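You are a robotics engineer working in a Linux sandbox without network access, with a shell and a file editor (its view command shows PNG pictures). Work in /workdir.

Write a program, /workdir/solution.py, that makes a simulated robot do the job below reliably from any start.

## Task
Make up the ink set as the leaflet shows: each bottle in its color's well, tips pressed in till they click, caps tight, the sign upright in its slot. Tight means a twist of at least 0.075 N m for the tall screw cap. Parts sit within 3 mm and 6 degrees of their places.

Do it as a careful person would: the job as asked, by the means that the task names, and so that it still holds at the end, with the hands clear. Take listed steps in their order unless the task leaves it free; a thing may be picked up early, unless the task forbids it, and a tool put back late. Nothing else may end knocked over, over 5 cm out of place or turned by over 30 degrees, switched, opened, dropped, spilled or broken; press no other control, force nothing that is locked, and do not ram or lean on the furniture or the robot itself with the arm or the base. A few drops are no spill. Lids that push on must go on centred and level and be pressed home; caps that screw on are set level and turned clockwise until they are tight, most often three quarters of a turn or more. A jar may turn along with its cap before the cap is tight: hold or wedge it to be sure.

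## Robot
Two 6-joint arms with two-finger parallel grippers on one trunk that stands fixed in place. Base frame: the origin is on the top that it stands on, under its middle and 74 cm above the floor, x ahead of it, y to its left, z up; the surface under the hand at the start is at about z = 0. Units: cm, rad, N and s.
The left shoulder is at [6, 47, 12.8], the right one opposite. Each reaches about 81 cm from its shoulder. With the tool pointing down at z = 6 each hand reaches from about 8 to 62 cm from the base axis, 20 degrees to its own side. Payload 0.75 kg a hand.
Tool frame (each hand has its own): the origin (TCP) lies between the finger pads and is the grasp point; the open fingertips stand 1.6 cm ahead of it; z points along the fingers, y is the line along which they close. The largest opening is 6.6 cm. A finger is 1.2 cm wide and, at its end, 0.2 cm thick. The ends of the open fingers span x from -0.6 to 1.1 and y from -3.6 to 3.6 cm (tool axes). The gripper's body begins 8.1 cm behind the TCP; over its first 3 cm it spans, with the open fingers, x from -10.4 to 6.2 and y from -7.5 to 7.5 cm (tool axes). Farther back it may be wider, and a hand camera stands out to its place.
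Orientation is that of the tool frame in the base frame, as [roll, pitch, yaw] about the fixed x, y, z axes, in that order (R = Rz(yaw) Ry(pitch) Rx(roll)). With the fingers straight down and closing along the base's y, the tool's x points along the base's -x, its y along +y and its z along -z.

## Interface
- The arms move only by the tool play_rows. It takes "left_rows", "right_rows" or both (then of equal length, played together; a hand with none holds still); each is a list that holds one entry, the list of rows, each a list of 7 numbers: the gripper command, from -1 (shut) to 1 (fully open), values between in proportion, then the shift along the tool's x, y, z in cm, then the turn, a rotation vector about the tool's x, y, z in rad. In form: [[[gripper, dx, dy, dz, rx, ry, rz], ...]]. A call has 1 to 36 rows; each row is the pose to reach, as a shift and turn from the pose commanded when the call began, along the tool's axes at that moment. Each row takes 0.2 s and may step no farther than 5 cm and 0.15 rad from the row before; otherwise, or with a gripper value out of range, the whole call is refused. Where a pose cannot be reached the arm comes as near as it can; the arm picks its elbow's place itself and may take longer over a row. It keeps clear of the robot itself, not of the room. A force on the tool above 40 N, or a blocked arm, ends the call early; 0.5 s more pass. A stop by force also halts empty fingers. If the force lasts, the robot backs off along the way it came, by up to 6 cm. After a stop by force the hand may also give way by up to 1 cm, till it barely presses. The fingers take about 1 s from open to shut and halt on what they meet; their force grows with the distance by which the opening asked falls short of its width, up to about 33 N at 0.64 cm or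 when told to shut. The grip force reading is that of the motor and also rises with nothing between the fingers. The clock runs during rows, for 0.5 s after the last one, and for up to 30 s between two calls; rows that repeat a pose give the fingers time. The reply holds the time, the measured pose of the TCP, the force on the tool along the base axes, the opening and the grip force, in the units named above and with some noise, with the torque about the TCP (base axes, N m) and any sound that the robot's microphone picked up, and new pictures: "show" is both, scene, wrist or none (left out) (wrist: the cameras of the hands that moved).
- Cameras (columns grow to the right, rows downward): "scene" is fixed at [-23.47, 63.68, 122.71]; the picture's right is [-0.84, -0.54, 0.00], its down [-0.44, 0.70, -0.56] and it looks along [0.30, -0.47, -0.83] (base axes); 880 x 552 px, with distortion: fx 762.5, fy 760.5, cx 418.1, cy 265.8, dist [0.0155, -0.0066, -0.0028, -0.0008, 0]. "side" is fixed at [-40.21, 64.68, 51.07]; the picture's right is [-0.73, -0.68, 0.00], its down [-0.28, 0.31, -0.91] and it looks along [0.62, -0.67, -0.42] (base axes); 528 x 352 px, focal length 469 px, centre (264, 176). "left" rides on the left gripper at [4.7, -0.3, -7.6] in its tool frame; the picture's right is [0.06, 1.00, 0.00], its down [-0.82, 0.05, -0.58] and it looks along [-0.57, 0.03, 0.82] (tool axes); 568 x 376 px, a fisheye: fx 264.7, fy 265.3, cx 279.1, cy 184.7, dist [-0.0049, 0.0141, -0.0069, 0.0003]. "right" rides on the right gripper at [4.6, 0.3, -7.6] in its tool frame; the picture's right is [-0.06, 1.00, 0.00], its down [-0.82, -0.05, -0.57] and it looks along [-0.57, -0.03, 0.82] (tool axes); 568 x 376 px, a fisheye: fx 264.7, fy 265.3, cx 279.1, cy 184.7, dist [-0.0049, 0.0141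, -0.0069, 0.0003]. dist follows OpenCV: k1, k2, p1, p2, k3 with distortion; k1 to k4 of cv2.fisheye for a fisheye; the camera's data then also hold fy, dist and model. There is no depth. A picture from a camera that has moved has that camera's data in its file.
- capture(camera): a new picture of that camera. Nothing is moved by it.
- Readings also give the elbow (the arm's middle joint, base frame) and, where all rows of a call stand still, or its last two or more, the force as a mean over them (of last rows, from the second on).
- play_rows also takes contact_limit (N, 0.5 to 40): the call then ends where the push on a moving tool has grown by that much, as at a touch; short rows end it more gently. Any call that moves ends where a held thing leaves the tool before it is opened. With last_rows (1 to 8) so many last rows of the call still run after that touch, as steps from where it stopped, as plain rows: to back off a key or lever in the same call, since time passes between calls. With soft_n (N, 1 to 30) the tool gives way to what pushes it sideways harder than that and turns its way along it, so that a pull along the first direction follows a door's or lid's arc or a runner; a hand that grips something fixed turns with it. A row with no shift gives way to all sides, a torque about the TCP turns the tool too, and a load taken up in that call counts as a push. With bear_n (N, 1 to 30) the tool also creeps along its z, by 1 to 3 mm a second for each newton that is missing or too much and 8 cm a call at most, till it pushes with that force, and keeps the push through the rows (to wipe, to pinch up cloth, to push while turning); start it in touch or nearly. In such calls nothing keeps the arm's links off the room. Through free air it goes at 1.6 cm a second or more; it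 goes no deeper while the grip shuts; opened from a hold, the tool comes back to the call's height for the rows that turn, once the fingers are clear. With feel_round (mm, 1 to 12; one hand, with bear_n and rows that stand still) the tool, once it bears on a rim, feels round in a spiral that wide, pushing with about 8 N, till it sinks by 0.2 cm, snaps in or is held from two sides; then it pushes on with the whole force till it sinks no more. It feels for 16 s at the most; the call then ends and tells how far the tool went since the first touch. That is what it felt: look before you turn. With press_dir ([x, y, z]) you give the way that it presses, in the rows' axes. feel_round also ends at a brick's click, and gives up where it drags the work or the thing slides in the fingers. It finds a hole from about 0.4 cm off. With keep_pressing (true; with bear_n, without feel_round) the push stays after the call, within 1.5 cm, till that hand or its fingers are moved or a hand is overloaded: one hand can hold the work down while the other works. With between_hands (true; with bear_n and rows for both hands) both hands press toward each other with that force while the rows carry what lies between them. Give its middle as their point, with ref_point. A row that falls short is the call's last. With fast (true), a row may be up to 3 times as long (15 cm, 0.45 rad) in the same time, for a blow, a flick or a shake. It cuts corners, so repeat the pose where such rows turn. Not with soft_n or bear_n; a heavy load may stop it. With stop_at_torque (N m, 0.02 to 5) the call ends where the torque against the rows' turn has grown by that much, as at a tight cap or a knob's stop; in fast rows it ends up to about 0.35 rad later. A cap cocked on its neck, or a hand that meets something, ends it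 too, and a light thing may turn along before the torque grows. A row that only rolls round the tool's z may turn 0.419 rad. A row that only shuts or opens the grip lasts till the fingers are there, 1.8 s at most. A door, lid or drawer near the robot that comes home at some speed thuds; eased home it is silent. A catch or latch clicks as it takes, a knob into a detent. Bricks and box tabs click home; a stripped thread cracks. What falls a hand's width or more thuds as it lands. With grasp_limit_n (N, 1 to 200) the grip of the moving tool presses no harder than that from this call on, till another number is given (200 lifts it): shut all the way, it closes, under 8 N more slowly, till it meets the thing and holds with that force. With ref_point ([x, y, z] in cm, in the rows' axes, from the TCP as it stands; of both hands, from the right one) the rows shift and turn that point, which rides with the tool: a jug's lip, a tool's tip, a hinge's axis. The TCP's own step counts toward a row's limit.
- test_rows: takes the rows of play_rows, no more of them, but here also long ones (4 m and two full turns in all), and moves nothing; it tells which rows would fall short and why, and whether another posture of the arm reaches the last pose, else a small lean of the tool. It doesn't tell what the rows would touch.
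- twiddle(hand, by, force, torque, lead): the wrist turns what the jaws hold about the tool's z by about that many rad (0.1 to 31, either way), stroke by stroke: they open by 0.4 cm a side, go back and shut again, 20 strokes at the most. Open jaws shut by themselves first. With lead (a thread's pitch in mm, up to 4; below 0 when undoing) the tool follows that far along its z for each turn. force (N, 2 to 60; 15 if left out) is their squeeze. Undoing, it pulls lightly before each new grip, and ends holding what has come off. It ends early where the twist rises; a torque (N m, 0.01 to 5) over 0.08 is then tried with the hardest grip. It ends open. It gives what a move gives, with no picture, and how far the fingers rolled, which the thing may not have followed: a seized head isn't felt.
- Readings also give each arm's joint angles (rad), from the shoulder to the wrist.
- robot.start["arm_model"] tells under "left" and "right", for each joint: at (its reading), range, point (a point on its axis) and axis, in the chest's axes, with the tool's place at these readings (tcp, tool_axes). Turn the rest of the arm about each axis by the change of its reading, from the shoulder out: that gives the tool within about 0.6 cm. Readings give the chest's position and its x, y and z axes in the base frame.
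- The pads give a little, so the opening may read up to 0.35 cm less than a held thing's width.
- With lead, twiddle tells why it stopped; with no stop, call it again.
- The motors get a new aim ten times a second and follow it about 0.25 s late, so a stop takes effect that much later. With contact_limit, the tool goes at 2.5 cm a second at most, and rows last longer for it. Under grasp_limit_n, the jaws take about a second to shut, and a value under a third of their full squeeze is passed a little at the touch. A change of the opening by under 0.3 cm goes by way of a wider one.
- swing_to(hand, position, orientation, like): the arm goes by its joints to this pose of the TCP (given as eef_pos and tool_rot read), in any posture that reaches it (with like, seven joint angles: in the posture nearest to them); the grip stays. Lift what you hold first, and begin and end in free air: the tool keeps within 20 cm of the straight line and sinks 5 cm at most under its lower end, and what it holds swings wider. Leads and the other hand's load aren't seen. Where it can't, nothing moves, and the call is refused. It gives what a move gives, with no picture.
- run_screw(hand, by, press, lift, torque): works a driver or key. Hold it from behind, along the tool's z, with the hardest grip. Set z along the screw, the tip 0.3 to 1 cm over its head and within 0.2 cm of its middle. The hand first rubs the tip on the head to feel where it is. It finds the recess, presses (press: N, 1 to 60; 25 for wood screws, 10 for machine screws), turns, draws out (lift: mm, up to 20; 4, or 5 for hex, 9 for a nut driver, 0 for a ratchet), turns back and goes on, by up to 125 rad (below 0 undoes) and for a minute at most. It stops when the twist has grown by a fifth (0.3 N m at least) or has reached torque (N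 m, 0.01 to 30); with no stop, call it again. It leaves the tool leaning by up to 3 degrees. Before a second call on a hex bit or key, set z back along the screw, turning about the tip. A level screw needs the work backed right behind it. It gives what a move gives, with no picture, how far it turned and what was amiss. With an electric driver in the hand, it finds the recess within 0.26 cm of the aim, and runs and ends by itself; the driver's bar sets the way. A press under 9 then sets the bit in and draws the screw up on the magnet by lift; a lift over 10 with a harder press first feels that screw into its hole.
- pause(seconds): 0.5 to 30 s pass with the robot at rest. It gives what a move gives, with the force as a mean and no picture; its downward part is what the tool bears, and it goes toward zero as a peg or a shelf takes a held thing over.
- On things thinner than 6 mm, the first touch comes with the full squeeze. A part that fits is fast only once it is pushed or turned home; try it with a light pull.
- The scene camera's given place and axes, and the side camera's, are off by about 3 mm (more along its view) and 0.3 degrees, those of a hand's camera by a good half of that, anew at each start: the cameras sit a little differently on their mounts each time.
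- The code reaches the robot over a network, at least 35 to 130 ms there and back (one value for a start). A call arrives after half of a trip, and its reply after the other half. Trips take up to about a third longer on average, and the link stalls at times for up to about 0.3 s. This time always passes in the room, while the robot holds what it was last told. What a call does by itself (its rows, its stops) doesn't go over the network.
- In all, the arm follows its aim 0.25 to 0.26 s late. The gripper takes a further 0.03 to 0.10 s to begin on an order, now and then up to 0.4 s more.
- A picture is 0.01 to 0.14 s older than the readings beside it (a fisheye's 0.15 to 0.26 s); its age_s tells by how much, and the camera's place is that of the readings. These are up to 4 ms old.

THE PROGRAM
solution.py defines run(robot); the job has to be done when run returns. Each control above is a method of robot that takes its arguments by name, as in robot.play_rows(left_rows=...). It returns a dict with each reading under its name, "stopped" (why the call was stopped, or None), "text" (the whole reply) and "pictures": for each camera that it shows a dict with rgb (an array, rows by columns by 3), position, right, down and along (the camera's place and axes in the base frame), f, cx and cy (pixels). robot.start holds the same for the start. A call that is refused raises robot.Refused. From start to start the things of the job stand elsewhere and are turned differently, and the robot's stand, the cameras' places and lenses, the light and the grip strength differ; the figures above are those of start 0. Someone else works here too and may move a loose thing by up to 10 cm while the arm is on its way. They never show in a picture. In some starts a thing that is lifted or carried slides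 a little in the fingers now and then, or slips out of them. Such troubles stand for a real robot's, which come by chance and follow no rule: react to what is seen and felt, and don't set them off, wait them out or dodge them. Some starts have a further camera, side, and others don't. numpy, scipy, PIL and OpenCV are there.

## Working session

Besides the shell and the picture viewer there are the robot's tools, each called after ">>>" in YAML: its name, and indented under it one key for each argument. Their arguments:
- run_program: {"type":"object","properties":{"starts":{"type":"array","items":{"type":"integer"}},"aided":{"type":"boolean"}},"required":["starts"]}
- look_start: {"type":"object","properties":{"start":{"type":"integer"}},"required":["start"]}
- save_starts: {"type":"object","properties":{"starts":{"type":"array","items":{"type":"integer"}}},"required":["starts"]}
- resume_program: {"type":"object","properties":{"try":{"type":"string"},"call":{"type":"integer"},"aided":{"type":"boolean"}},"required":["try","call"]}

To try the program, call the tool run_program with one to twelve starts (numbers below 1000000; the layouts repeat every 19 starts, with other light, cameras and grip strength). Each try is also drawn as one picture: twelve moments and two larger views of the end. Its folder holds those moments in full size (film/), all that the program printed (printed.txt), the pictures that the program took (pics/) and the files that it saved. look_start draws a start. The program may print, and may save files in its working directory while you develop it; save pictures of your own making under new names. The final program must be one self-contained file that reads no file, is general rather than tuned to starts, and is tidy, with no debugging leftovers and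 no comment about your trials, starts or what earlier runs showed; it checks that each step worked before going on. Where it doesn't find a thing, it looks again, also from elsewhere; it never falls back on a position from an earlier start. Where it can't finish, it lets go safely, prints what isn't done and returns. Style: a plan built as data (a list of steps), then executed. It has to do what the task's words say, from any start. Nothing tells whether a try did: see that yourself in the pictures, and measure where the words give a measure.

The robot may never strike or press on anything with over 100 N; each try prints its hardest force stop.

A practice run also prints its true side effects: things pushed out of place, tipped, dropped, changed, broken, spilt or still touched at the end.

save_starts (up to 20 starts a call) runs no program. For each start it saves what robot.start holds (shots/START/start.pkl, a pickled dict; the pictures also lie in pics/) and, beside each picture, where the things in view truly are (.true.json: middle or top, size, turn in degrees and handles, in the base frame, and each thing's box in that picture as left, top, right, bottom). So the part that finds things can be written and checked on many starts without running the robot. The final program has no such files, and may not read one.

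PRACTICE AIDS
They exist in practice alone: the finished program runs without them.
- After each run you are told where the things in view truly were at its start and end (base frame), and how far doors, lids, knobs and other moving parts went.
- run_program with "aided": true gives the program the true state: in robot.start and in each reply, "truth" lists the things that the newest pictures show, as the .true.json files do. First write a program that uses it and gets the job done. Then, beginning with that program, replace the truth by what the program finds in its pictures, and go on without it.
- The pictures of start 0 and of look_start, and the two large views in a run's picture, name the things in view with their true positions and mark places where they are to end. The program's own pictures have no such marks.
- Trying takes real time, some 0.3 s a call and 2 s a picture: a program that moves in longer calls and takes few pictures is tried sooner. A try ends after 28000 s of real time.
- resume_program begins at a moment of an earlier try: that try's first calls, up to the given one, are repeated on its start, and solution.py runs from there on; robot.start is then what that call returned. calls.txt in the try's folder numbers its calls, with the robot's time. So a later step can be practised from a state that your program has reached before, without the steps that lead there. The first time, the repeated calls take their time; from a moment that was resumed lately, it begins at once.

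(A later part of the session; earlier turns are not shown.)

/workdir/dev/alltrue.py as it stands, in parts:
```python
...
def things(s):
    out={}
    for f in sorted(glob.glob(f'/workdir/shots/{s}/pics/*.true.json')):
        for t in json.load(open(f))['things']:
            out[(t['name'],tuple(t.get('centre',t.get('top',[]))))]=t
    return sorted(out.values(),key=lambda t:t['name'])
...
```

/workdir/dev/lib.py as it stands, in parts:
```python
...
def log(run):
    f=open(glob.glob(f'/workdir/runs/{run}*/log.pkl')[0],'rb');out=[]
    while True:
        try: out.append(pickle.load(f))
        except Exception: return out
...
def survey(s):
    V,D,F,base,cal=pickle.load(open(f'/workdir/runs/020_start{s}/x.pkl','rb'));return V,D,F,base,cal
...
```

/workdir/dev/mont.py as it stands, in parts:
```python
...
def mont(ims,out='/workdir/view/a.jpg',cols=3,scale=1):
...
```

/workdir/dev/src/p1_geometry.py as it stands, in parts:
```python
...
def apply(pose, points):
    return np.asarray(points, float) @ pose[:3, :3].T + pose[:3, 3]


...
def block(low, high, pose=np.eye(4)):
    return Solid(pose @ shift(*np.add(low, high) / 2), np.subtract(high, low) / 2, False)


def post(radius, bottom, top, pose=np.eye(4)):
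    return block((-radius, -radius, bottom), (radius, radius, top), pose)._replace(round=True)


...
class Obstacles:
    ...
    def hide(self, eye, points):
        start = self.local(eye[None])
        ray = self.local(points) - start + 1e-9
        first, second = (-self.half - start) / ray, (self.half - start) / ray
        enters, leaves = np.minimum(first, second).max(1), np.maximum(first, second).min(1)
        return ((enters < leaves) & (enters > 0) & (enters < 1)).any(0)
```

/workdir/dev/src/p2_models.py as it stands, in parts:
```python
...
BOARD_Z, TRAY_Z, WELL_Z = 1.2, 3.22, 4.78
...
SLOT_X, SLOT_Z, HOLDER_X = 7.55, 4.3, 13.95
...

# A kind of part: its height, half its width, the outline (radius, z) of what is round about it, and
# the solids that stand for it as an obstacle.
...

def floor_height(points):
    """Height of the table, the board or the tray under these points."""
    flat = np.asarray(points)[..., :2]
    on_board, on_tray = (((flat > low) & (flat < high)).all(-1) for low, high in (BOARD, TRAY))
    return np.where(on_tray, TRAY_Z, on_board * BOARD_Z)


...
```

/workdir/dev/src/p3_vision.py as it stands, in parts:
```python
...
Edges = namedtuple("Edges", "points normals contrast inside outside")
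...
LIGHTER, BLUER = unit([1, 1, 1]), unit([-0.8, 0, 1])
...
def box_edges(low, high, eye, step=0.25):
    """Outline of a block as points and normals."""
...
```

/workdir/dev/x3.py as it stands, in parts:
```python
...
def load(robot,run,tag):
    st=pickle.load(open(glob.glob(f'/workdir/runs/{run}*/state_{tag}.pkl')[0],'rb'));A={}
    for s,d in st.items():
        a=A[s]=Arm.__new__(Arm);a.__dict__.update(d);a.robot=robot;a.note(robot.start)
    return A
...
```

```bash
cd /workdir/dev; cat harness.py alltrue.py mont.py x4.py x5.py x2.py; cat o1.txt o2.txt | head -60; nproc; free -g; df -h /workdir | tail -1
```

```text
# ---- development harness ----
import pickle as _pk, time as _time, os as _os
np.set_printoptions(precision=2,suppress=True,linewidth=200)
class _Rec:
    def __init__(s,r):
        s._r=r;s.start=r.start;s.n=0;s.t=0;s.f=open('log.pkl','wb');_pk.dump(('start',{},r.start),s.f)
    def __getattr__(s,name):
        a=getattr(s._r,name)
        if name=='Refused': return a
        def call(**kw):
            try: o=a(**kw)
            except Exception as e:
                _pk.dump((name,kw,{'refused':str(e)}),s.f);s.f.flush();TRACE('REFUSED',name,e);raise
            s.n+=1;s.t=o.get('t',s.t);_pk.dump((name,kw,o),s.f);s.f.flush()
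            odd={k:v for k,v in o.items() if v and k not in('text','t','pictures','truth','taken','stops so far') and not k.startswith('stopped in') and not k.startswith(('left_','right_','chest')) and 'joints allow' not in k}
            if odd: TRACE('  !',name,odd)
            return o
        return call
_rec=None;_tf=None
def TRACE(*a):
    print(f'[{_rec.n} {_rec.t:.0f}s]' if _rec else '',*a,file=_tf,flush=True)
_run=run
def run(robot):
    global _rec,_tf
    _tf=open('trace.txt','w');_rec=_Rec(robot);t=_time.time()
    try: _run(_rec)
    finally: print('real',round(_time.time()-t),'cpu',round(_time.process_time()))
import json,glob,sys
def things(s):
    out={}
    for f in sorted(glob.glob(f'/workdir/shots/{s}/pics/*.true.json')):
        for t in json.load(open(f))['things']:
            out[(t['name'],tuple(t.get('centre',t.get('top',[]))))]=t
    return sorted(out.values(),key=lambda t:t['name'])
if __name__=='__main__':
  for s in sys.argv[1:]:
    print('==',s)
    for t in things(s): print('  ',t['name'],t.get('centre'),t['yaw'],t['tilt'],t['size'] , {k:v for k,v in t.items() if k not in('name','centre','yaw','tilt','size','box','foot_top_z')} or '')
import cv2,numpy as np,sys
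def mont(ims,out='/workdir/view/a.jpg',cols=3,scale=1):
    ims=[cv2.imread(i) if isinstance(i,str) else i for i in ims]
    h=max(i.shape[0] for i in ims);w=max(i.shape[1] for i in ims)
    ims=[cv2.copyMakeBorder(i,0,h-i.shape[0],0,w-i.shape[1],0) for i in ims]
    cols=min(cols,len(ims))
    while len(ims)%cols: ims.append(ims[0]*0)
    m=np.vstack([np.hstack(ims[k:k+cols]) for k in range(0,len(ims),cols)])
    if scale!=1: m=cv2.resize(m,None,fx=scale,fy=scale,interpolation=cv2.INTER_CUBIC if scale>1 else cv2.INTER_AREA)
    cv2.imwrite(out,m,[1,92])
if __name__=='__main__':
    mont(sys.argv[3:],cols=int(sys.argv[1]),scale=float(sys.argv[2]))
def run(robot):
    A,base=setup(robot);L,R=A['left'],A['right'];save(A,'a')
    P=shift(*(np.array([31.3,34.6,0])-OFF))@turn(Z*np.radians(18));G=tool_pose((0,0,3.8),-np.pi/2,0)
    travel(L,raised(P@G,6));look(L,tag='pre');print(L.reply.keys());glide(L,P@G);tell(L,'at',T=P@G);trim(L,P@G);look(L,tag='at');tell(L,'at','orange',P@G)
    L.set_jaws(0);look(L,tag='shut');tell(L,'shut','orange',P@G)
    H=inverse(L.tool)@P
    glide(L,raised(P@G,6),2);look(L,tag='lifted');tell(L,'lift','orange');print(apply(L.tool@H,[0,0,3.1]))
    H=inverse(L.tool)@shift(*(truth(L,'orange')[0]-apply(L.tool@H,[0,0,3.1])))@L.tool@H
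    Q=shift(-3.4,0,3.05)@inverse(H)
    travel(L,raised(Q,3.5));look(L,tag='over');tell(L,'over','orange',Q);save(A,'b')
    glide(L,raised(Q,2.1),.5);trim(L,Q);look(L,tag='hover');tell(L,'hover','orange',Q)
    for h in (1.4,.7,0,-.5,-1):
        L.follow([L.joints_for(raised(Q,h))],1,show='wrist');tell(L,h,'orange',Q)
    L.set_jaws(4.2);look(L,tag='released');tell(L,'rel','orange',Q)
    glide(L,raised(Q,6),2);look(L,tag='after');tell(L,'after','orange');travel(L,L.home);save(A,'c')
    P=shift(*(np.array([35.4,-23.8,1.2])-OFF));G=tool_pose((0,0,2.35),1.,0)
    R.asked_opening=3.2
    travel(R,raised(P@G,4));look(R,tag='pre');glide(R,raised(P@G,.8));glide(R,P@G,.4);trim(R,P@G);look(R,tag='at');tell(R,'at','tip',P@G)
    R.set_jaws(0);look(R,tag='shut');tell(R,'shut','tip',P@G)
    H=inverse(R.tool)@P
    glide(R,raised(P@G,6),2);look(R,tag='lifted');tell(R,'lift','tip');print(apply(R.tool@H,[0,0,1.6]))
    H=inverse(R.tool)@shift(*(truth(R,'tip')[0]-apply(R.tool@H,[0,0,1.6])))@R.tool@H
    Q=shift(-3.4,0,9.25)@inverse(H);R.H=H
    travel(R,raised(Q,2));look(R,tag='over');tell(R,'over','tip',Q)
    glide(R,raised(Q,.5),.5);trim(R,Q);look(R,tag='hover');tell(R,'hover','tip',Q);save(A,'d')
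def run(robot):
    pic=robot.start['pictures']['scene'];v=View(pic,camera_pose(pic),np.ones(3))
    poses=np.array([shift(x,y) for x in np.arange(18,44,.7) for y in np.arange(-14,14,.7)])
    p,sc=best_well_match(v,poses);f=fit_pose([v],station_edges,p,p[:3,3],np.diag([.8,.8,.3,.005,.005,.05]))
    base=inverse(shift(*f.pose[:2,3]));A={s:Arm(robot,s,base) for s in('left','right')};D=[]
    for a in A.values():
        a.calibrate_mount(robot.start['pictures'][a.side]);a.home=np.array([.1,-.45,1.9,0,1.6,0]);a.follow(a.line_to(a.home))
    F={n:robot.capture(camera=n)['pictures'][n] for n in('scene','side') if n in robot.start['pictures']}
    for a in A.values():
        s=a.sign
        P=[tool_pose(p,fa*s,t) for p,fa,t in (((-5,-8*s,19),1.,0),((-5,-3*s,17),-.2,.1),((-2,-10*s,18),2.2,.35))]
        P+=[base@tool_pose(p,fa*s,t) for p,fa,t in (((22,-28*s,19),2.9,0),((13,-27*s,19),-.2,0),((33,-30*s,19),-.1,0),((44,-38*s,19),1.4,0))]
        for T in P:
            look(a,T,a.side);D.append((a.side,a.q))
        a.follow(a.line_to(a.home))
    pickle.dump((VIEWS,D,F,base,{s:(a.errors,a.mount) for s,a in A.items()}),open('x.pkl','wb'))
def run(robot):
    A,base=setup(robot);L,R=A['left'],A['right'];W=lambda x,y,z:np.array([x-34.44,y,z])
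    def around(a,tag,c,views):
        for fa,t,d in views:
            T=tool_pose(c,fa,t)@shift(2,0,-d)
            if a.joints_for(T) is None: print('no reach',tag,fa,t);continue
            up=np.eye(6)[1]*.2;q=a.joints_for(T)
            a.follow(a.line_to(a.q-up)+a.line_to(q-up,a.q-up))
            look(a,T,tag)
        a.follow(a.line_to(a.q-np.eye(6)[1]*.3))
    around(L,'bottle',W(23.7,10.7,5),[(-1.66,0,6),(-1.66,.7,6),(-.87,.7,6),(-.1,.3,6)])
    around(L,'slot',np.array([7.5,0,5]),[(0,0,7),(0,.6,7),(-1.2,.5,7)])
    around(L,'sign',np.array([14.3,0,12]),[(0,.5,6),(-1.2,.6,8),(-1.57,.7,9)])
    L.follow(L.line_to(L.home))
    around(R,'tip',W(15.6,-28.5,2),[(-.3,0,5),(-.3,.6,4.5),(-1.4,.6,4.5)])
    around(R,'cap',W(39,-35,2.5),[(1.2,0,6),(1.2,.7,5),(2.2,.6,5)])
    R.follow(R.line_to(R.home));R.set_jaws(3.3)
    C=[]
    for i in range(16):
        T=tool_pose(W(20,-12,17),1.2+(-2.6+.345*i),[0,.5,-.35,0][i%4]);q=R.joints_for(T)
        if q is None: continue
        R.follow(R.line_to(q),2,show='scene');C.append((R.tool,[base@f for f in R.links(R.q)],R.reply['pictures']['scene'],robot.capture(camera='side')['pictures']['side']))
    import pickle;pickle.dump((VIEWS,C,base),open('x.pkl','wb'))
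    for a in A.values(): print(a.errors*np.r_[[1000]*6,[1]*6,[1000]*5])
== 19
red 92:40/20L(1) 20:39/6L(1) | orange 88:74/27U(0) 86:73/25U(0) | yellow 31:61/12U(0) 71:61/16U(0) | green 21:46/7U(0) 38:44/10U(0) | blue 18:49/13U(0) 64:48/13U(0) | purple 18:50/14U(0) 22:49/12U(0)
cap 75:88/26U(1) 69:85/20U 78:81/20U(0) 53:77/28U 59:74/26L(1) 39:72/11L(0) 63:71/25L(0) 60:41/38L 49:39/35L
tip 94:50/20U 91:45/23U(1) 62:43/17U(1) 89:38/20L(1) 91:37/16U(0) 56:32/13U(0) 40:27/22U 46:18/2L 40:17/8L
22
== 20
red 80:58/14U(1) 40:56/10U(1) | orange 69:57/18U(1) 79:55/19U(0) | yellow 31:68/13U(0) 82:68/17U(0) | green 13:49/11U(1) 37:45/10U(1) | blue 91:36/7L(1) 41:35/6L(1) | purple 91:37/8L(1) 32:37/6L(1)
cap 70:83/27U(0) 65:82/27U 67:81/33U(0) 83:81/28U(0) 65:78/26U 64:73/33U(0) 34:29/22L 25:24/9L 40:21/5L
tip 84:57/23U(0) 91:43/18U(1) 79:39/14U(0) 84:36/25L(1) 94:35/13U 74:26/13U(0) 37:18/16L 44:18/-2L 55:15/5L
23
== 21
red 85:64/19U(0) 48:61/12U(0) | orange 90:54/12U(0) 59:19/12U | yellow 76:56/22U(1) 40:54/19U(1) | green 32:48/13U(1) 22:12/10L(20!) | blue 48:21/13U(13) 15:11/11L | purple 17:51/9U(1) 47:46/12U(1)
cap 48:87/36U(1) 52:82/32U 75:81/28U 67:76/29U(1) 71:75/29L(1) 40:67/11L(1) 49:67/11L(1) 60:49/23L 52:47/47U
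tip 67:47/16U(1) 94:46/23U(0) 93:41/17U 84:40/13U(0) 82:39/10L(2) 90:38/21U(1) 49:22/12U 47:20/18L 55:18/8L
21
== 22
red 58:58/11U(1) 42:58/13U(0) | orange 87:61/19U(1) 36:57/13U(1) | yellow 38:53/7U(1) 78:16/11U(12) | green 17:17/6L 66:16/5L(2) | blue 30:49/9U(0) 22:9/5L | purple 30:29/10L(2) 61:14/8L(13)
cap 62:82/24U(0) 74:82/41U(0) 36:81/41U(0) 75:81/29U(0) 58:75/35U(0) 65:73/40U 81:72/24U 39:36/20U 53:25/17L
tip 92:46/16U 49:41/18U(0) 37:40/20U(1) 56:30/13U(0) 56:29/20U(0) 41:28/18L 86:21/11U(4) 36:19/1L 37:19/4L
23
== 24
red 69:52/13U(0) 31:52/13U(0) | orange 87:50/20U(0) 36:31/15U | yellow 60:50/11U(0) 37:50/11U(0) | green 20:39/11U(0) 17:39/12U(0) | blue 25:34/6U(0) 16:12/5U | purple 33:52/10U(0) 21:44/8U(0)
cap 69:81/26U(0) 78:76/42U(0) 43:76/16L 76:75/41U(1) 69:73/31U(0) 59:71/31U 39:30/18L 35:29/20L 68:29/19L
tip 87:57/25U(1) 90:46/16U 91:43/19U(0) 38:42/20U(1) 49:40/6U 87:38/25L(2) 58:37/19U(0) 44:23/22U 64:22/10L
23
== 26
red 46:53/16U(0) 19:46/13U(0) | orange 88:70/18U(0) 60:67/18U(1) | yellow 82:65/21U(1) 27:64/17U(1) | green 34:51/14U(0) 15:48/14U(0) | blue 56:54/12U(1) 14:8/4L | purple 24:46/14U(1) 21:16/3L
cap 83:83/38U(1) 79:79/27U(0) 70:79/22U(0) 64:76/22U 78:75/41U(0) 81:73/38U 39:44/25U 40:32/14U 34:32/29U(15)
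tip 63:43/13U(1) 78:37/24U 92:35/13U(0) 43:28/2L 52:27/24U 60:25/19U(1) 81:23/22U(12!) 43:19/-1L 68:17/-4L
21
== 28
red 50:55/12U(0) 17:12/5L | orange 92:70/16U(0) 39:66/7U(0) | yellow 68:61/15U(0) 25:59/14U(0) | green 20:48/12U(0) 29:48/11U(0) | blue 13:42/8U(0) 23:42/9U(0) | purple 37:46/11U(1) 13:12/5L(21!)
cap 68:89/28U 28:88/23U 77:75/37U(0) 71:73/23U(0) 80:66/31U(0) 50:61/25U(0) 32:58/28U 67:49/26U 35:28/15U
tip 81:57/24U(0) 59:52/18U(0) 69:45/27L(1) 71:38/17U(0) 52:36/20U(0) 39:31/8L 55:27/20U 46:20/4L 42:18/7L
23
== 29
red 53:57/14U(1) 14:11/8L(20!) | orange 85:70/27U(1) 69:69/26U(1) | yellow 50:59/16U(0) 69:57/12U(0) | green 36:52/17U(1) 13:18/9L | blue 49:44/10U(0) 13:6/4L | purple 25:46/13U(0) 8:11/-1L
cap 79:84/20U 59:84/52U(0) 77:83/35U(1) 53:81/19L(3) 35:80/14L(2) 41:77/28L(2) 60:76/27L(2) 64:72/34U 33:44/24U
tip 80:42/10U(0) 81:42/20U(0) 89:39/11U(0) 79:36/22U 35:29/19U(6) 38:27/21U(0) 52:26/5L 34:19/3L 36:18/12L
22
== 32
red 67:43/13U(1) 20:12/5L | orange 85:53/17U(1) 73:53/12U(1) | yellow 53:61/19U(1) 66:58/10U(1) | green 21:56/10U(0) 28:54/12U(0) | blue 91:40/12L(1) 46:37/20L(1) | purple 29:49/12U(0) 18:47/13U(0)
cap 79:89/42U(1) 66:81/30U(0) 49:74/24U(0) 58:74/23U 48:70/16L(1) 85:70/25L(2) 60:62/23U 30:26/26U 56:26/9L
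tip 79:49/23U 76:45/23U(0) 75:45/22U(1) 90:43/19U(0) 90:42/18U(0) 48:36/8U(0) 57:23/17U 45:21/18L 54:18/12L
23
== 37
red 90:41/16L(1) 20:30/11L | orange 46:36/4L(1) 42:26/17L | yellow 28:39/9U 92:35/18L(1) | green 23:10/9L | blue 34:50/13U(0) 21:49/8U(0) | purple 30:48/8U(0) 13:48/12U(0)
cap 76:82/24U 73:82/32U(0) 73:78/22U(0) 55:75/38U(1) 78:75/36U 40:70/24L(1) 57:70/39L(1) 71:44/32L 35:39/28U
tip 89:54/22U(0) 42:47/2U 86:46/15U 94:41/17U(0) 89:40/18U(0) 87:39/12U(0) 89:38/7U(0) 39:21/7L 35:19/9L
22
2
               total        used        free      shared  buff/cache   available
Mem:               3           0           3           0           0           3
Swap:              0           0           0
/dev/vda        252G  2.2G   79G   3% /
```

View /workdir/start0/pics/000_scene.png

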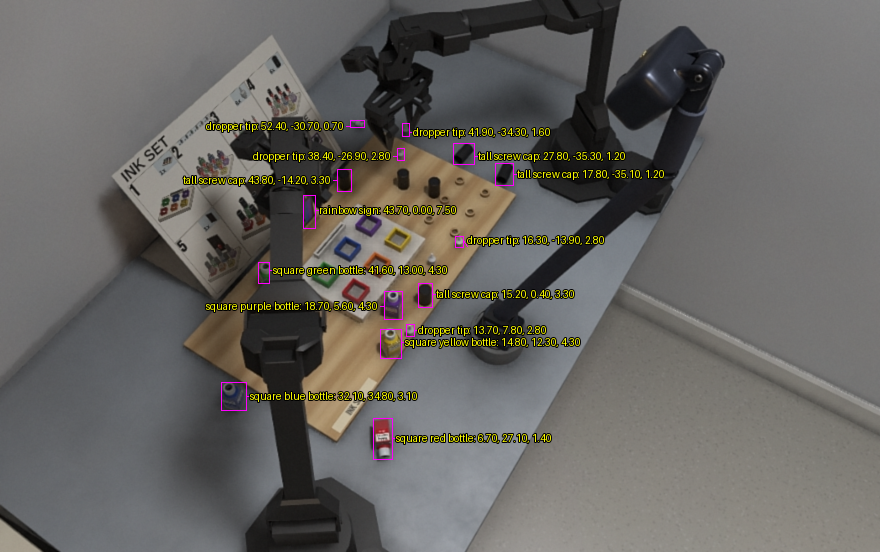

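View /workdir/start0/pics/000_side.png

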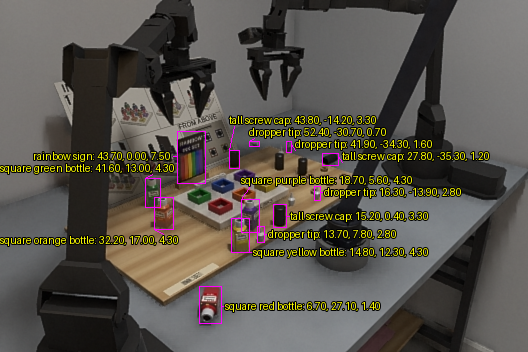

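View /workdir/start0/pics/000_left.png

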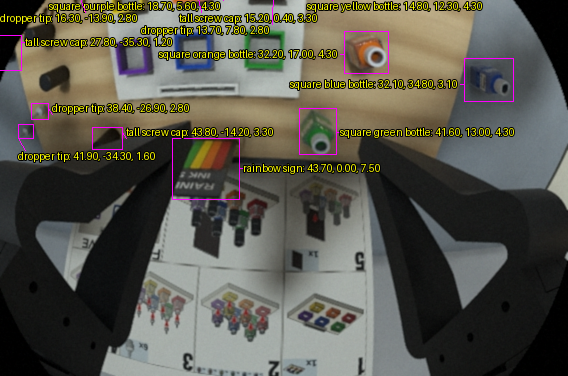

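```bash
cd /workdir/dev; cat > t2.py <<'E'
from lib import *
V,C,base=pickle.load(open('/workdir/runs/005_start8/x.pkl','rb'))
ims=[r[1]['rgb'][...,::-1] for r in V if r[0] in('bottle','slot','sign')]
mont([ims[i] for i in (1,2,5,6,7,8)],cols=3)
E
python t2.py; sed -n 1,60p /workdir/runs/009_start8/printed.txt | cut -c1-220
```

```text
1 in [ 0.94 -0.23 -4.99 -0.05  0.4  -0.13] F [-6.9, -11.2, 9.7] open 1.33 32.8 (array([-3.34,  0.  , 10.6 ]), 130.0, 1)  
2 open [-2.98  2.41 -4.86  0.17  0.52  0.27] F [-1.4, 1.2, 15.1] open 2.59 0.1 (array([-3.24, -0.1 , 10.6 ]), 130.0, 1)  
3 up [ 1.3  -1.41 28.43 -0.43 -0.09 -0.04] F [-9.6, -16.0, -5.0] open 2.62 0.0 (array([-3.44,  0.  , 10.6 ]), 130.0, 1)  
9 down [ 0.72  1.11  3.88  0.35  0.01 -0.31] F [1.5, 2.8, 4.1] open 2.62 0.1 (array([-3.44,  0.  , 10.6 ]), 130.0, 1)  
10 shut [ 1.08  0.98  3.19  0.27 -0.07 -0.3 ] F [-2.3, -4.6, 3.0] open 1.33 32.6 (array([-3.34,  0.  , 10.6 ]), 130.0, 1)  
11 0 [ 1.05  1.02  3.06  0.29 -0.08 -0.3 ] F [-0.6, 0.2, 9.3] open 1.33 32.7 (array([-3.34,  0.  , 10.6 ]), 130.0, 1)  
12 1 [ 1.15  1.36  2.89  0.37 -0.12 -0.32] F [0.4, -0.4, 11.5] open 1.33 33.2 (array([-3.34,  0.  , 10.5 ]), 130.0, 0)  
13 2 [ 1.35  1.51  0.18  0.2  -0.01 -0.31] F [4.7, 7.6, 18.5] open 1.33 33.3 (array([-3.34,  0.  , 10.3 ]), 130.0, 0)  
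14 3 [ 1.35  1.42  0.05  0.16  0.02 -0.3 ] F [-4.7, -9.2, 13.8] open 1.33 33.1 (array([-3.34,  0.  , 10.3 ]), 130.0, 0)  
15 4 [ 1.68  1.43 -0.02  0.21  0.1  -0.36] F [-5.1, -10.4, 16.3] open 1.33 33.2 (array([-3.34,  0.  , 10.3 ]), 130.0, 1)  
16 5 [ 1.79  1.68 -0.29  0.18  0.12 -0.31] F [-6.5, -12.4, 19.6] open 1.34 32.9 (array([-3.34,  0.  , 10.3 ]), 129.0, 1)  
17 6 [ 1.94  1.79 -2.74 -0.02  0.24 -0.2 ] F [-7.2, -12.6, 19.8] open 1.38 32.5 (array([-3.34,  0.  , 10.2 ]), 129.0, 1)  
18 7 [ 1.78  1.85 -4.93 -0.23  0.36 -0.2 ] F [-8.1, -14.4, 20.1] open 1.36 32.8 (array([-3.34,  0.  , 10.3 ]), 129.0, 1)  
19 8 [ 1.88  1.96 -5.02 -0.23  0.36 -0.2 ] F [-6.0, -10.5, 26.9] open 1.36 32.9 (array([-3.34,  0.  , 10.3 ]), 129.0, 1)  
20 9 [ 1.99  1.98 -5.14 -0.23  0.36 -0.2 ] F [-5.4, -9.0, 31.9] open 1.36 33.4 (array([-3.34,  0.  , 10.2 ]), 129.0, 1)  
21 10 [ 2.1   2.1  -5.14 -0.29  0.39 -0.19] F [-2.8, -5.7, 37.9] open 1.36 33.6 (array([-3.34,  0.  , 10.2 ]), 129.0, 1)  
22 11 [ 2.1   2.3  -5.03 -0.24  0.36 -0.09] F [-1.8, -3.1, 2.2] open 1.34 32.7 (array([-3.34,  0.  , 10.3 ]), 129.0, 1) stopped in row 2 (right hand): the force on the tool passed its limit at 41 N (the readings are from
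23 open [ 1.9   2.39 -4.84 -0.24  0.36 -0.08] F [-1.9, -2.7, -0.7] open 2.54 0.1 (array([-3.34,  0.  , 10.3 ]), 129.0, 0)  
24 up [-0.55 -0.4  25.18 -0.74  0.45  0.08] F [5.6, 10.3, 0.2] open 2.54 0.0 (array([-3.34,  0.  , 10.3 ]), 129.0, 0)  
saved e 29
real 60 cpu 1
```

View /workdir/view/a.jpg

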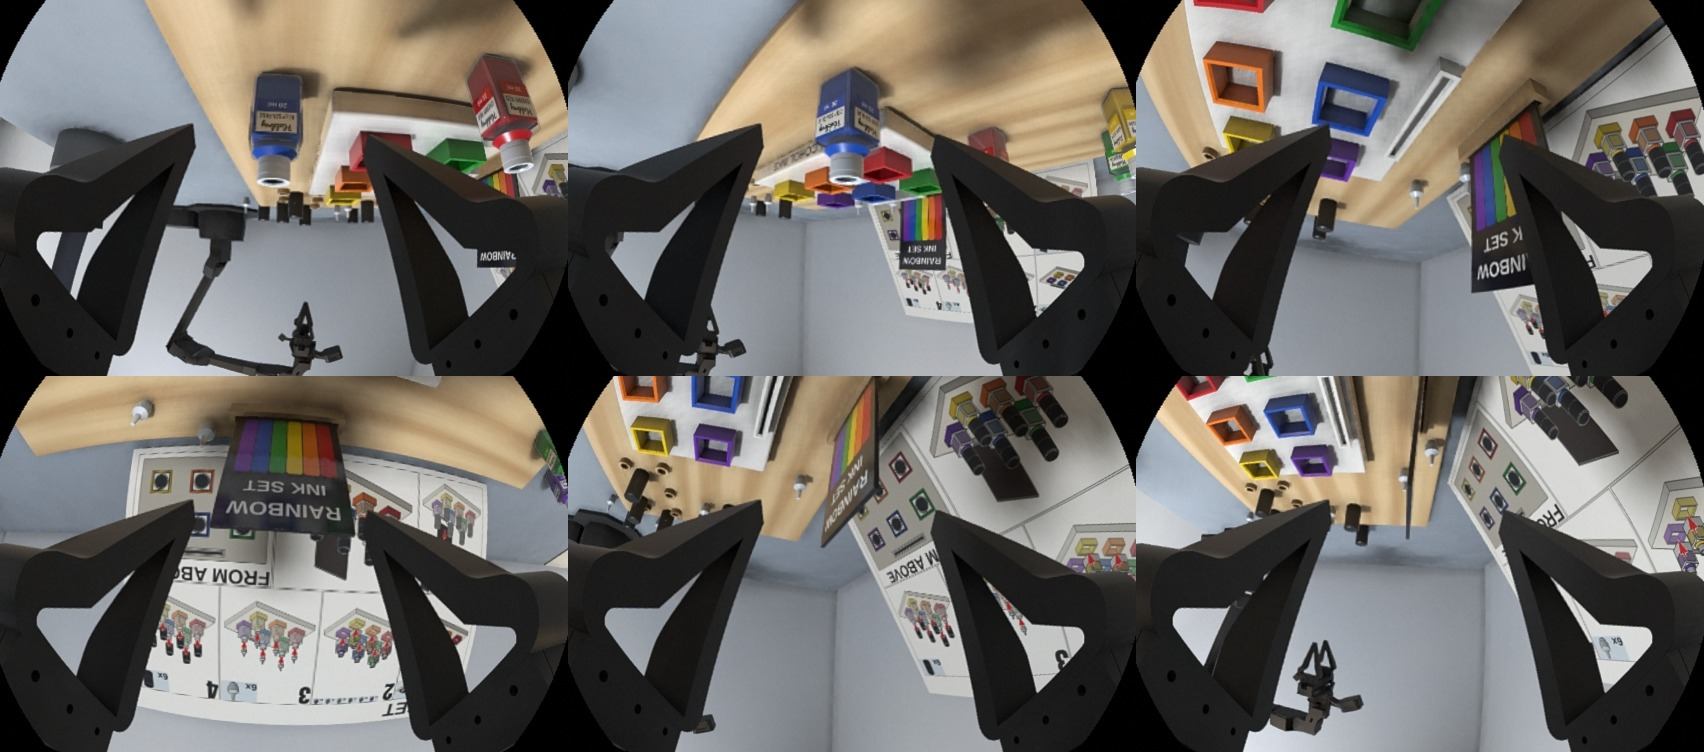

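```bash
cd /workdir/dev; python - <<'E'
import re
def sub(f,a,b):
    s=open(f).read();assert a in s,(f,a);open(f,'w').write(s.replace(a,b))
sub('src/p1_geometry.py','''        return ((enters < leaves) & (enters > 0) & (enters < 1)).any(0)
''','''        nearest = np.clip(-(start * ray)[:, :2].sum(1) / (ray[:, :2] ** 2).sum(1), enters, np.minimum(leaves, 1))
        passes = self.round & (((start + nearest[:, None] * ray)[:, :2] ** 2).sum(1) > self.half[:, 0] ** 2)
        return ((enters < leaves) & (enters > 0) & (enters < 1) & ~passes).any(0)
''')
s=open('src/p2_models.py').read()
a=s.index('# A kind of part');b=s.index('def floor_height')
s=s[:a]+'''# A kind of part: its height, half its width, the height at which it is gripped, how deep it goes into its
# place, the outline (radius, z) of what is round about it, and the solids that stand for it as an obstacle.
Kind = namedtuple("Kind", "name height radius grip depth profile solids")
BOTTLE = Kind("bottle", 6.2, 1.4, 3.0, WELL_Z - TRAY_Z, [(0, 4.9), (0.88, 4.9), (0.88, 6.2), (0, 6.2)],
              [block((-1.4, -1.4, 0), (1.4, 1.4, 4.5)), post(0.9, 4.5, 6.2)])
TIP = Kind("tip", 3.2, 0.75, 1.15, 0.7,
           [(0, 0), (0.55, 0), (0.55, 0.7), (0.75, 0.7), (0.75, 1.6), (0.3, 2.0), (0.18, 3.2), (0, 3.2)],
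           [post(0.75, 0, 2.0), post(0.4, 2.0, 3.2)])
CAP = Kind("cap", 4.2, 1.25, 2.3, 3.2, [(0, 0), (1.25, 0), (1.25, 2.0), (1.2, 4.1), (1.1, 4.2), (0, 4.2)],
           [post(1.25, 0, 4.2)])
SIGN = Kind("sign", 12.5, 0.15, 10.9, SLOT_Z - TRAY_Z, [], [block((-0.15, -4, 0), (0.15, 4, 12.5))])
TIP_SEAT, CAP_LOOSE, CAP_SEAT = 5.5, 5.5, 5.0


'''+s[b:]
open('src/p2_models.py','w').write(s)
open('src/p3_vision.py','a').write('''
def sign_edges(eye):
    points, normals = box_edges((-0.15, -4, 0), (0.15, 4, SIGN.height), eye)
    return [Edges(points, normals, -LIGHTER, is_dark, is_anything)]


''') if 'sign_edges' not in open('src/p3_vision.py').read() else 0
E
tail -c 400 src/p3_vision.py | cat -A | tail -12; ls /workdir/runs | head -40; python - <<'E'
import sys;sys.path.insert(0,'/workdir/dev')
from lib import *
L=log('020_start19')
print(L[5][2].keys());print(L[5][2]['truth'][:2])
print(L[5][2]['text'][:1500])
for s in range(19):
    sg=[t for t in things(s) if 'sign' in t['name']][0];print(s,sg['centre'],sg['tilt'],sg['yaw'],end=' | ')
E
```

```text
        if unit(eye - Z * BOTTLE.height)[2] > 0.4:$
            edges.append(Edges(*ring_edges(eye, 0.57, BOTTLE.height, -1), LIGHTER, is_grey, is_anything))$
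        return edges$
    return model$
$
$
$
def sign_edges(eye):$
    points, normals = box_edges((-0.15, -4, 0), (0.15, 4, SIGN.height), eye)$
    return [Edges(points, normals, -LIGHTER, is_dark, is_anything)]$
$
$
002_start8
003_start8
004_start0
004_start9
005_start8
006_start8
007_start8
008_start8
009_start8
010_start8
011_start8
012_start8
013_start8
014_start8
015_start8
016_start8
017_start8
018_start8
019_start8
020_start19
020_start20
020_start21
020_start22
020_start24
020_start26
020_start28
020_start29
020_start32
020_start37
dict_keys(['stopped', 'text', 't', 'left_eef_pos', 'left_tool_rot', 'left_wrist_force', 'left_mean force', 'left_wrist_torque', 'left_opening', 'left_gripper_force', 'left_joint angles', 'left_elbow', 'right_eef_pos', 'right_tool_rot', 'right_wrist_force', 'right_mean force', 'right_wrist_torque', 'right_opening', 'right_gripper_force', 'right_joint angles', 'right_elbow', "left joints allow a turn about the tool's z of", 'chest position', 'chest axes', 'truth', 'pictures'])
[{'name': 'square red bottle', 'centre': [6.7, 27.1, 1.4], 'size': [2.8, 2.8, 6.2], 'yaw': -142.0, 'tilt': 90, 'foot_top_z': [0.0, 2.8]}, {'name': 'square orange bottle', 'centre': [32.2, 17.0, 4.3], 'size': [2.8, 2.8, 6.2], 'yaw': 25.0, 'tilt': 0, 'foot_top_z': [1.2, 7.4]}]
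t: 10.9
left_eef_pos: [24.78, 7.95, 18.68]
left_tool_rot: [-3.138, -0.01, 2.149]
left_wrist_force: [-4.9, 10.1, -2.5]
left_mean force: [-4.22, 8.91, -2.95]
left_wrist_torque: [0.21, 0.01, 0.01]
left_opening: 6.6
left_gripper_force: 0.2
left_joint angles: [1.121, 0.264, 0.0, 1.36, 0.005, 1.527, 0.126]
left_elbow: [11.89, 34.78, 40.17]
right_eef_pos: [29.6, -44.5, 26.18]
right_tool_rot: [-3.14, 0.089, -3.044]
right_wrist_force: [5.1, 1.2, 3.3]
right_mean force: [5.45, 1.39, 3.41]
right_wrist_torque: [-0.02, 0.22, -0.05]
right_opening: 6.6
right_gripper_force: 0.1
right_joint angles: [0.108, -0.454, 0.0, 1.902, -0.003, 1.606, 0.01]
right_elbow: [-1.8, -47.81, 42.4]
left joints allow a turn about the tool's z of: [3.142, -2.793]
chest position: [-0.01, 0.0, 12.81]
chest axes: [[1.0, 0.0, 0.0], [0.0, 1.0, 0.0], [0.0, 0.0, 1.0]]
0 [43.7, 0.0, 7.5] 3 -90.0 | 1 [48.7, -5.0, 7.5] 3 -90.0 | 2 [38.7, 5.0, 7.5] 3 -90.0 | 3 [48.7, 5.0, 7.5] 3 -90.0 | 4 [48.7, -5.0, 7.5] 3 -90.0 | 5 [48.7, 5.0, 7.5] 3 -90.0 | 6 [48.7, 5.0, 7.5] 3 -90.0 | 7 [38.7, 0.0, 7.5] 3 -90.0 | 8 [48.7, 0.0, 7.5] 3 -90.0 | 9 [43.7, 0.0, 7.5] 3 -90.0 | 10 [43.7, 5.0, 7.5] 3 -90.0 | 11 [38.7, 5.0, 7.5] 3 -90.0 | 12 [48.7, 5.0, 7.5] 3 -90.0 | 13 [38.7, 5.0, 7.5] 3 -90.0 | 14 [38.7, 5.0, 7.5] 3 -90.0 | 15 [48.7, 0.0, 7.5] 3 -90.0 | 16 [43.7, 5.0, 7.5] 3 -90.0 | 17 [38.7, 5.0, 7.5] 3 -90.0 | 18 [43.7, 0.0, 7.5] 3 -90.0 | 
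```

```bash
cd /workdir/dev; cat > t2.py <<'E'
from lib import *
for s in (19,20,21,22,24,26,28,29,32,37):
    V,D,F,base,cal=survey(s);st=log(f'020_start{s}')[0][2]
    sg=[t for t in things(s%19) if 'sign' in t['name']][0]['centre'];off=np.array([sg[0]-14.3,sg[1],0])
    print(s,st['chest position'],st['left_eef_pos'],st['right_eef_pos'],*[apply(base,np.add(st['arm_model'][k]['point'][1],st['chest position']))+cal[k][0][6:9]+off for k in cal],*[cal[k][0][9:12] for k in cal])
E
python t2.py
```

```text
19 [-0.01, 0.0, 12.81] [34.6, 7.8, 22.92] [30.03, -18.9, 27.85] [ 5.36  46.894 12.662] [  4.467 -47.063  12.643] [ 0.001 -0.015  0.006] [ 0.026  0.044 -0.014]
20 [0.0, 0.0, 12.79] [34.9, 6.22, 22.91] [28.28, -21.32, 31.51] [ 5.22  46.996 12.844] [  6.047 -46.821  12.689] [0.033 0.012 0.012] [0.007 0.038 0.008]
21 [-0.0, 0.01, 12.8] [33.92, 10.27, 23.02] [31.22, -16.68, 25.1] [ 5.447 47.074 12.778] [  6.33  -46.82   12.873] [-0.01  -0.006 -0.069] [0.025 0.043 0.007]
22 [0.01, 0.0, 12.81] [33.68, 11.08, 25.43] [30.2, -18.46, 29.42] [ 6.436 46.875 12.74 ] [  5.821 -47.09   12.713] [0.031 0.046 0.026] [0.061 0.063 0.   ]
24 [-0.02, -0.01, 12.8] [34.35, 8.69, 22.97] [32.77, -13.57, 22.99] [ 5.634 46.785 12.726] [  6.173 -47.386  12.687] [0.074 0.018 0.025] [0.062 0.045 0.071]
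26 [0.01, -0.01, 12.78] [29.05, 2.57, 26.77] [29.52, -29.74, 34.17] [ 6.882 46.691 12.625] [  6.6   -47.359  12.79 ] [ 0.012 -0.013 -0.028] [ 0.037  0.041 -0.041]
28 [-0.0, -0.01, 12.8] [34.38, 8.75, 22.97] [34.69, -23.36, 23.16] [ 5.326 46.835 12.571] [  6.254 -46.899  12.843] [ 0.046 -0.009 -0.006] [ 0.019  0.047 -0.027]
29 [0.02, -0.01, 12.79] [38.35, 24.54, 23.13] [34.37, -8.67, 22.9] [ 5.57  47.2   12.572] [  6.57  -47.222  12.53 ] [ 0.017  0.012 -0.017] [ 0.072  0.035 -0.032]
32 [0.02, 0.0, 12.81] [30.54, 28.64, 33.08] [28.99, -0.89, 22.9] [ 5.483 47.039 12.673] [  6.113 -47.173  12.75 ] [ 0.026 -0.025 -0.007] [ 0.018  0.037 -0.034]
37 [-0.01, -0.0, 12.78] [34.54, 8.08, 22.96] [39.06, -28.59, 23.1] [ 6.015 46.967 12.729] [  5.768 -47.072  12.623] [ 0.028  0.013 -0.014] [ 0.068  0.056 -0.018]
```

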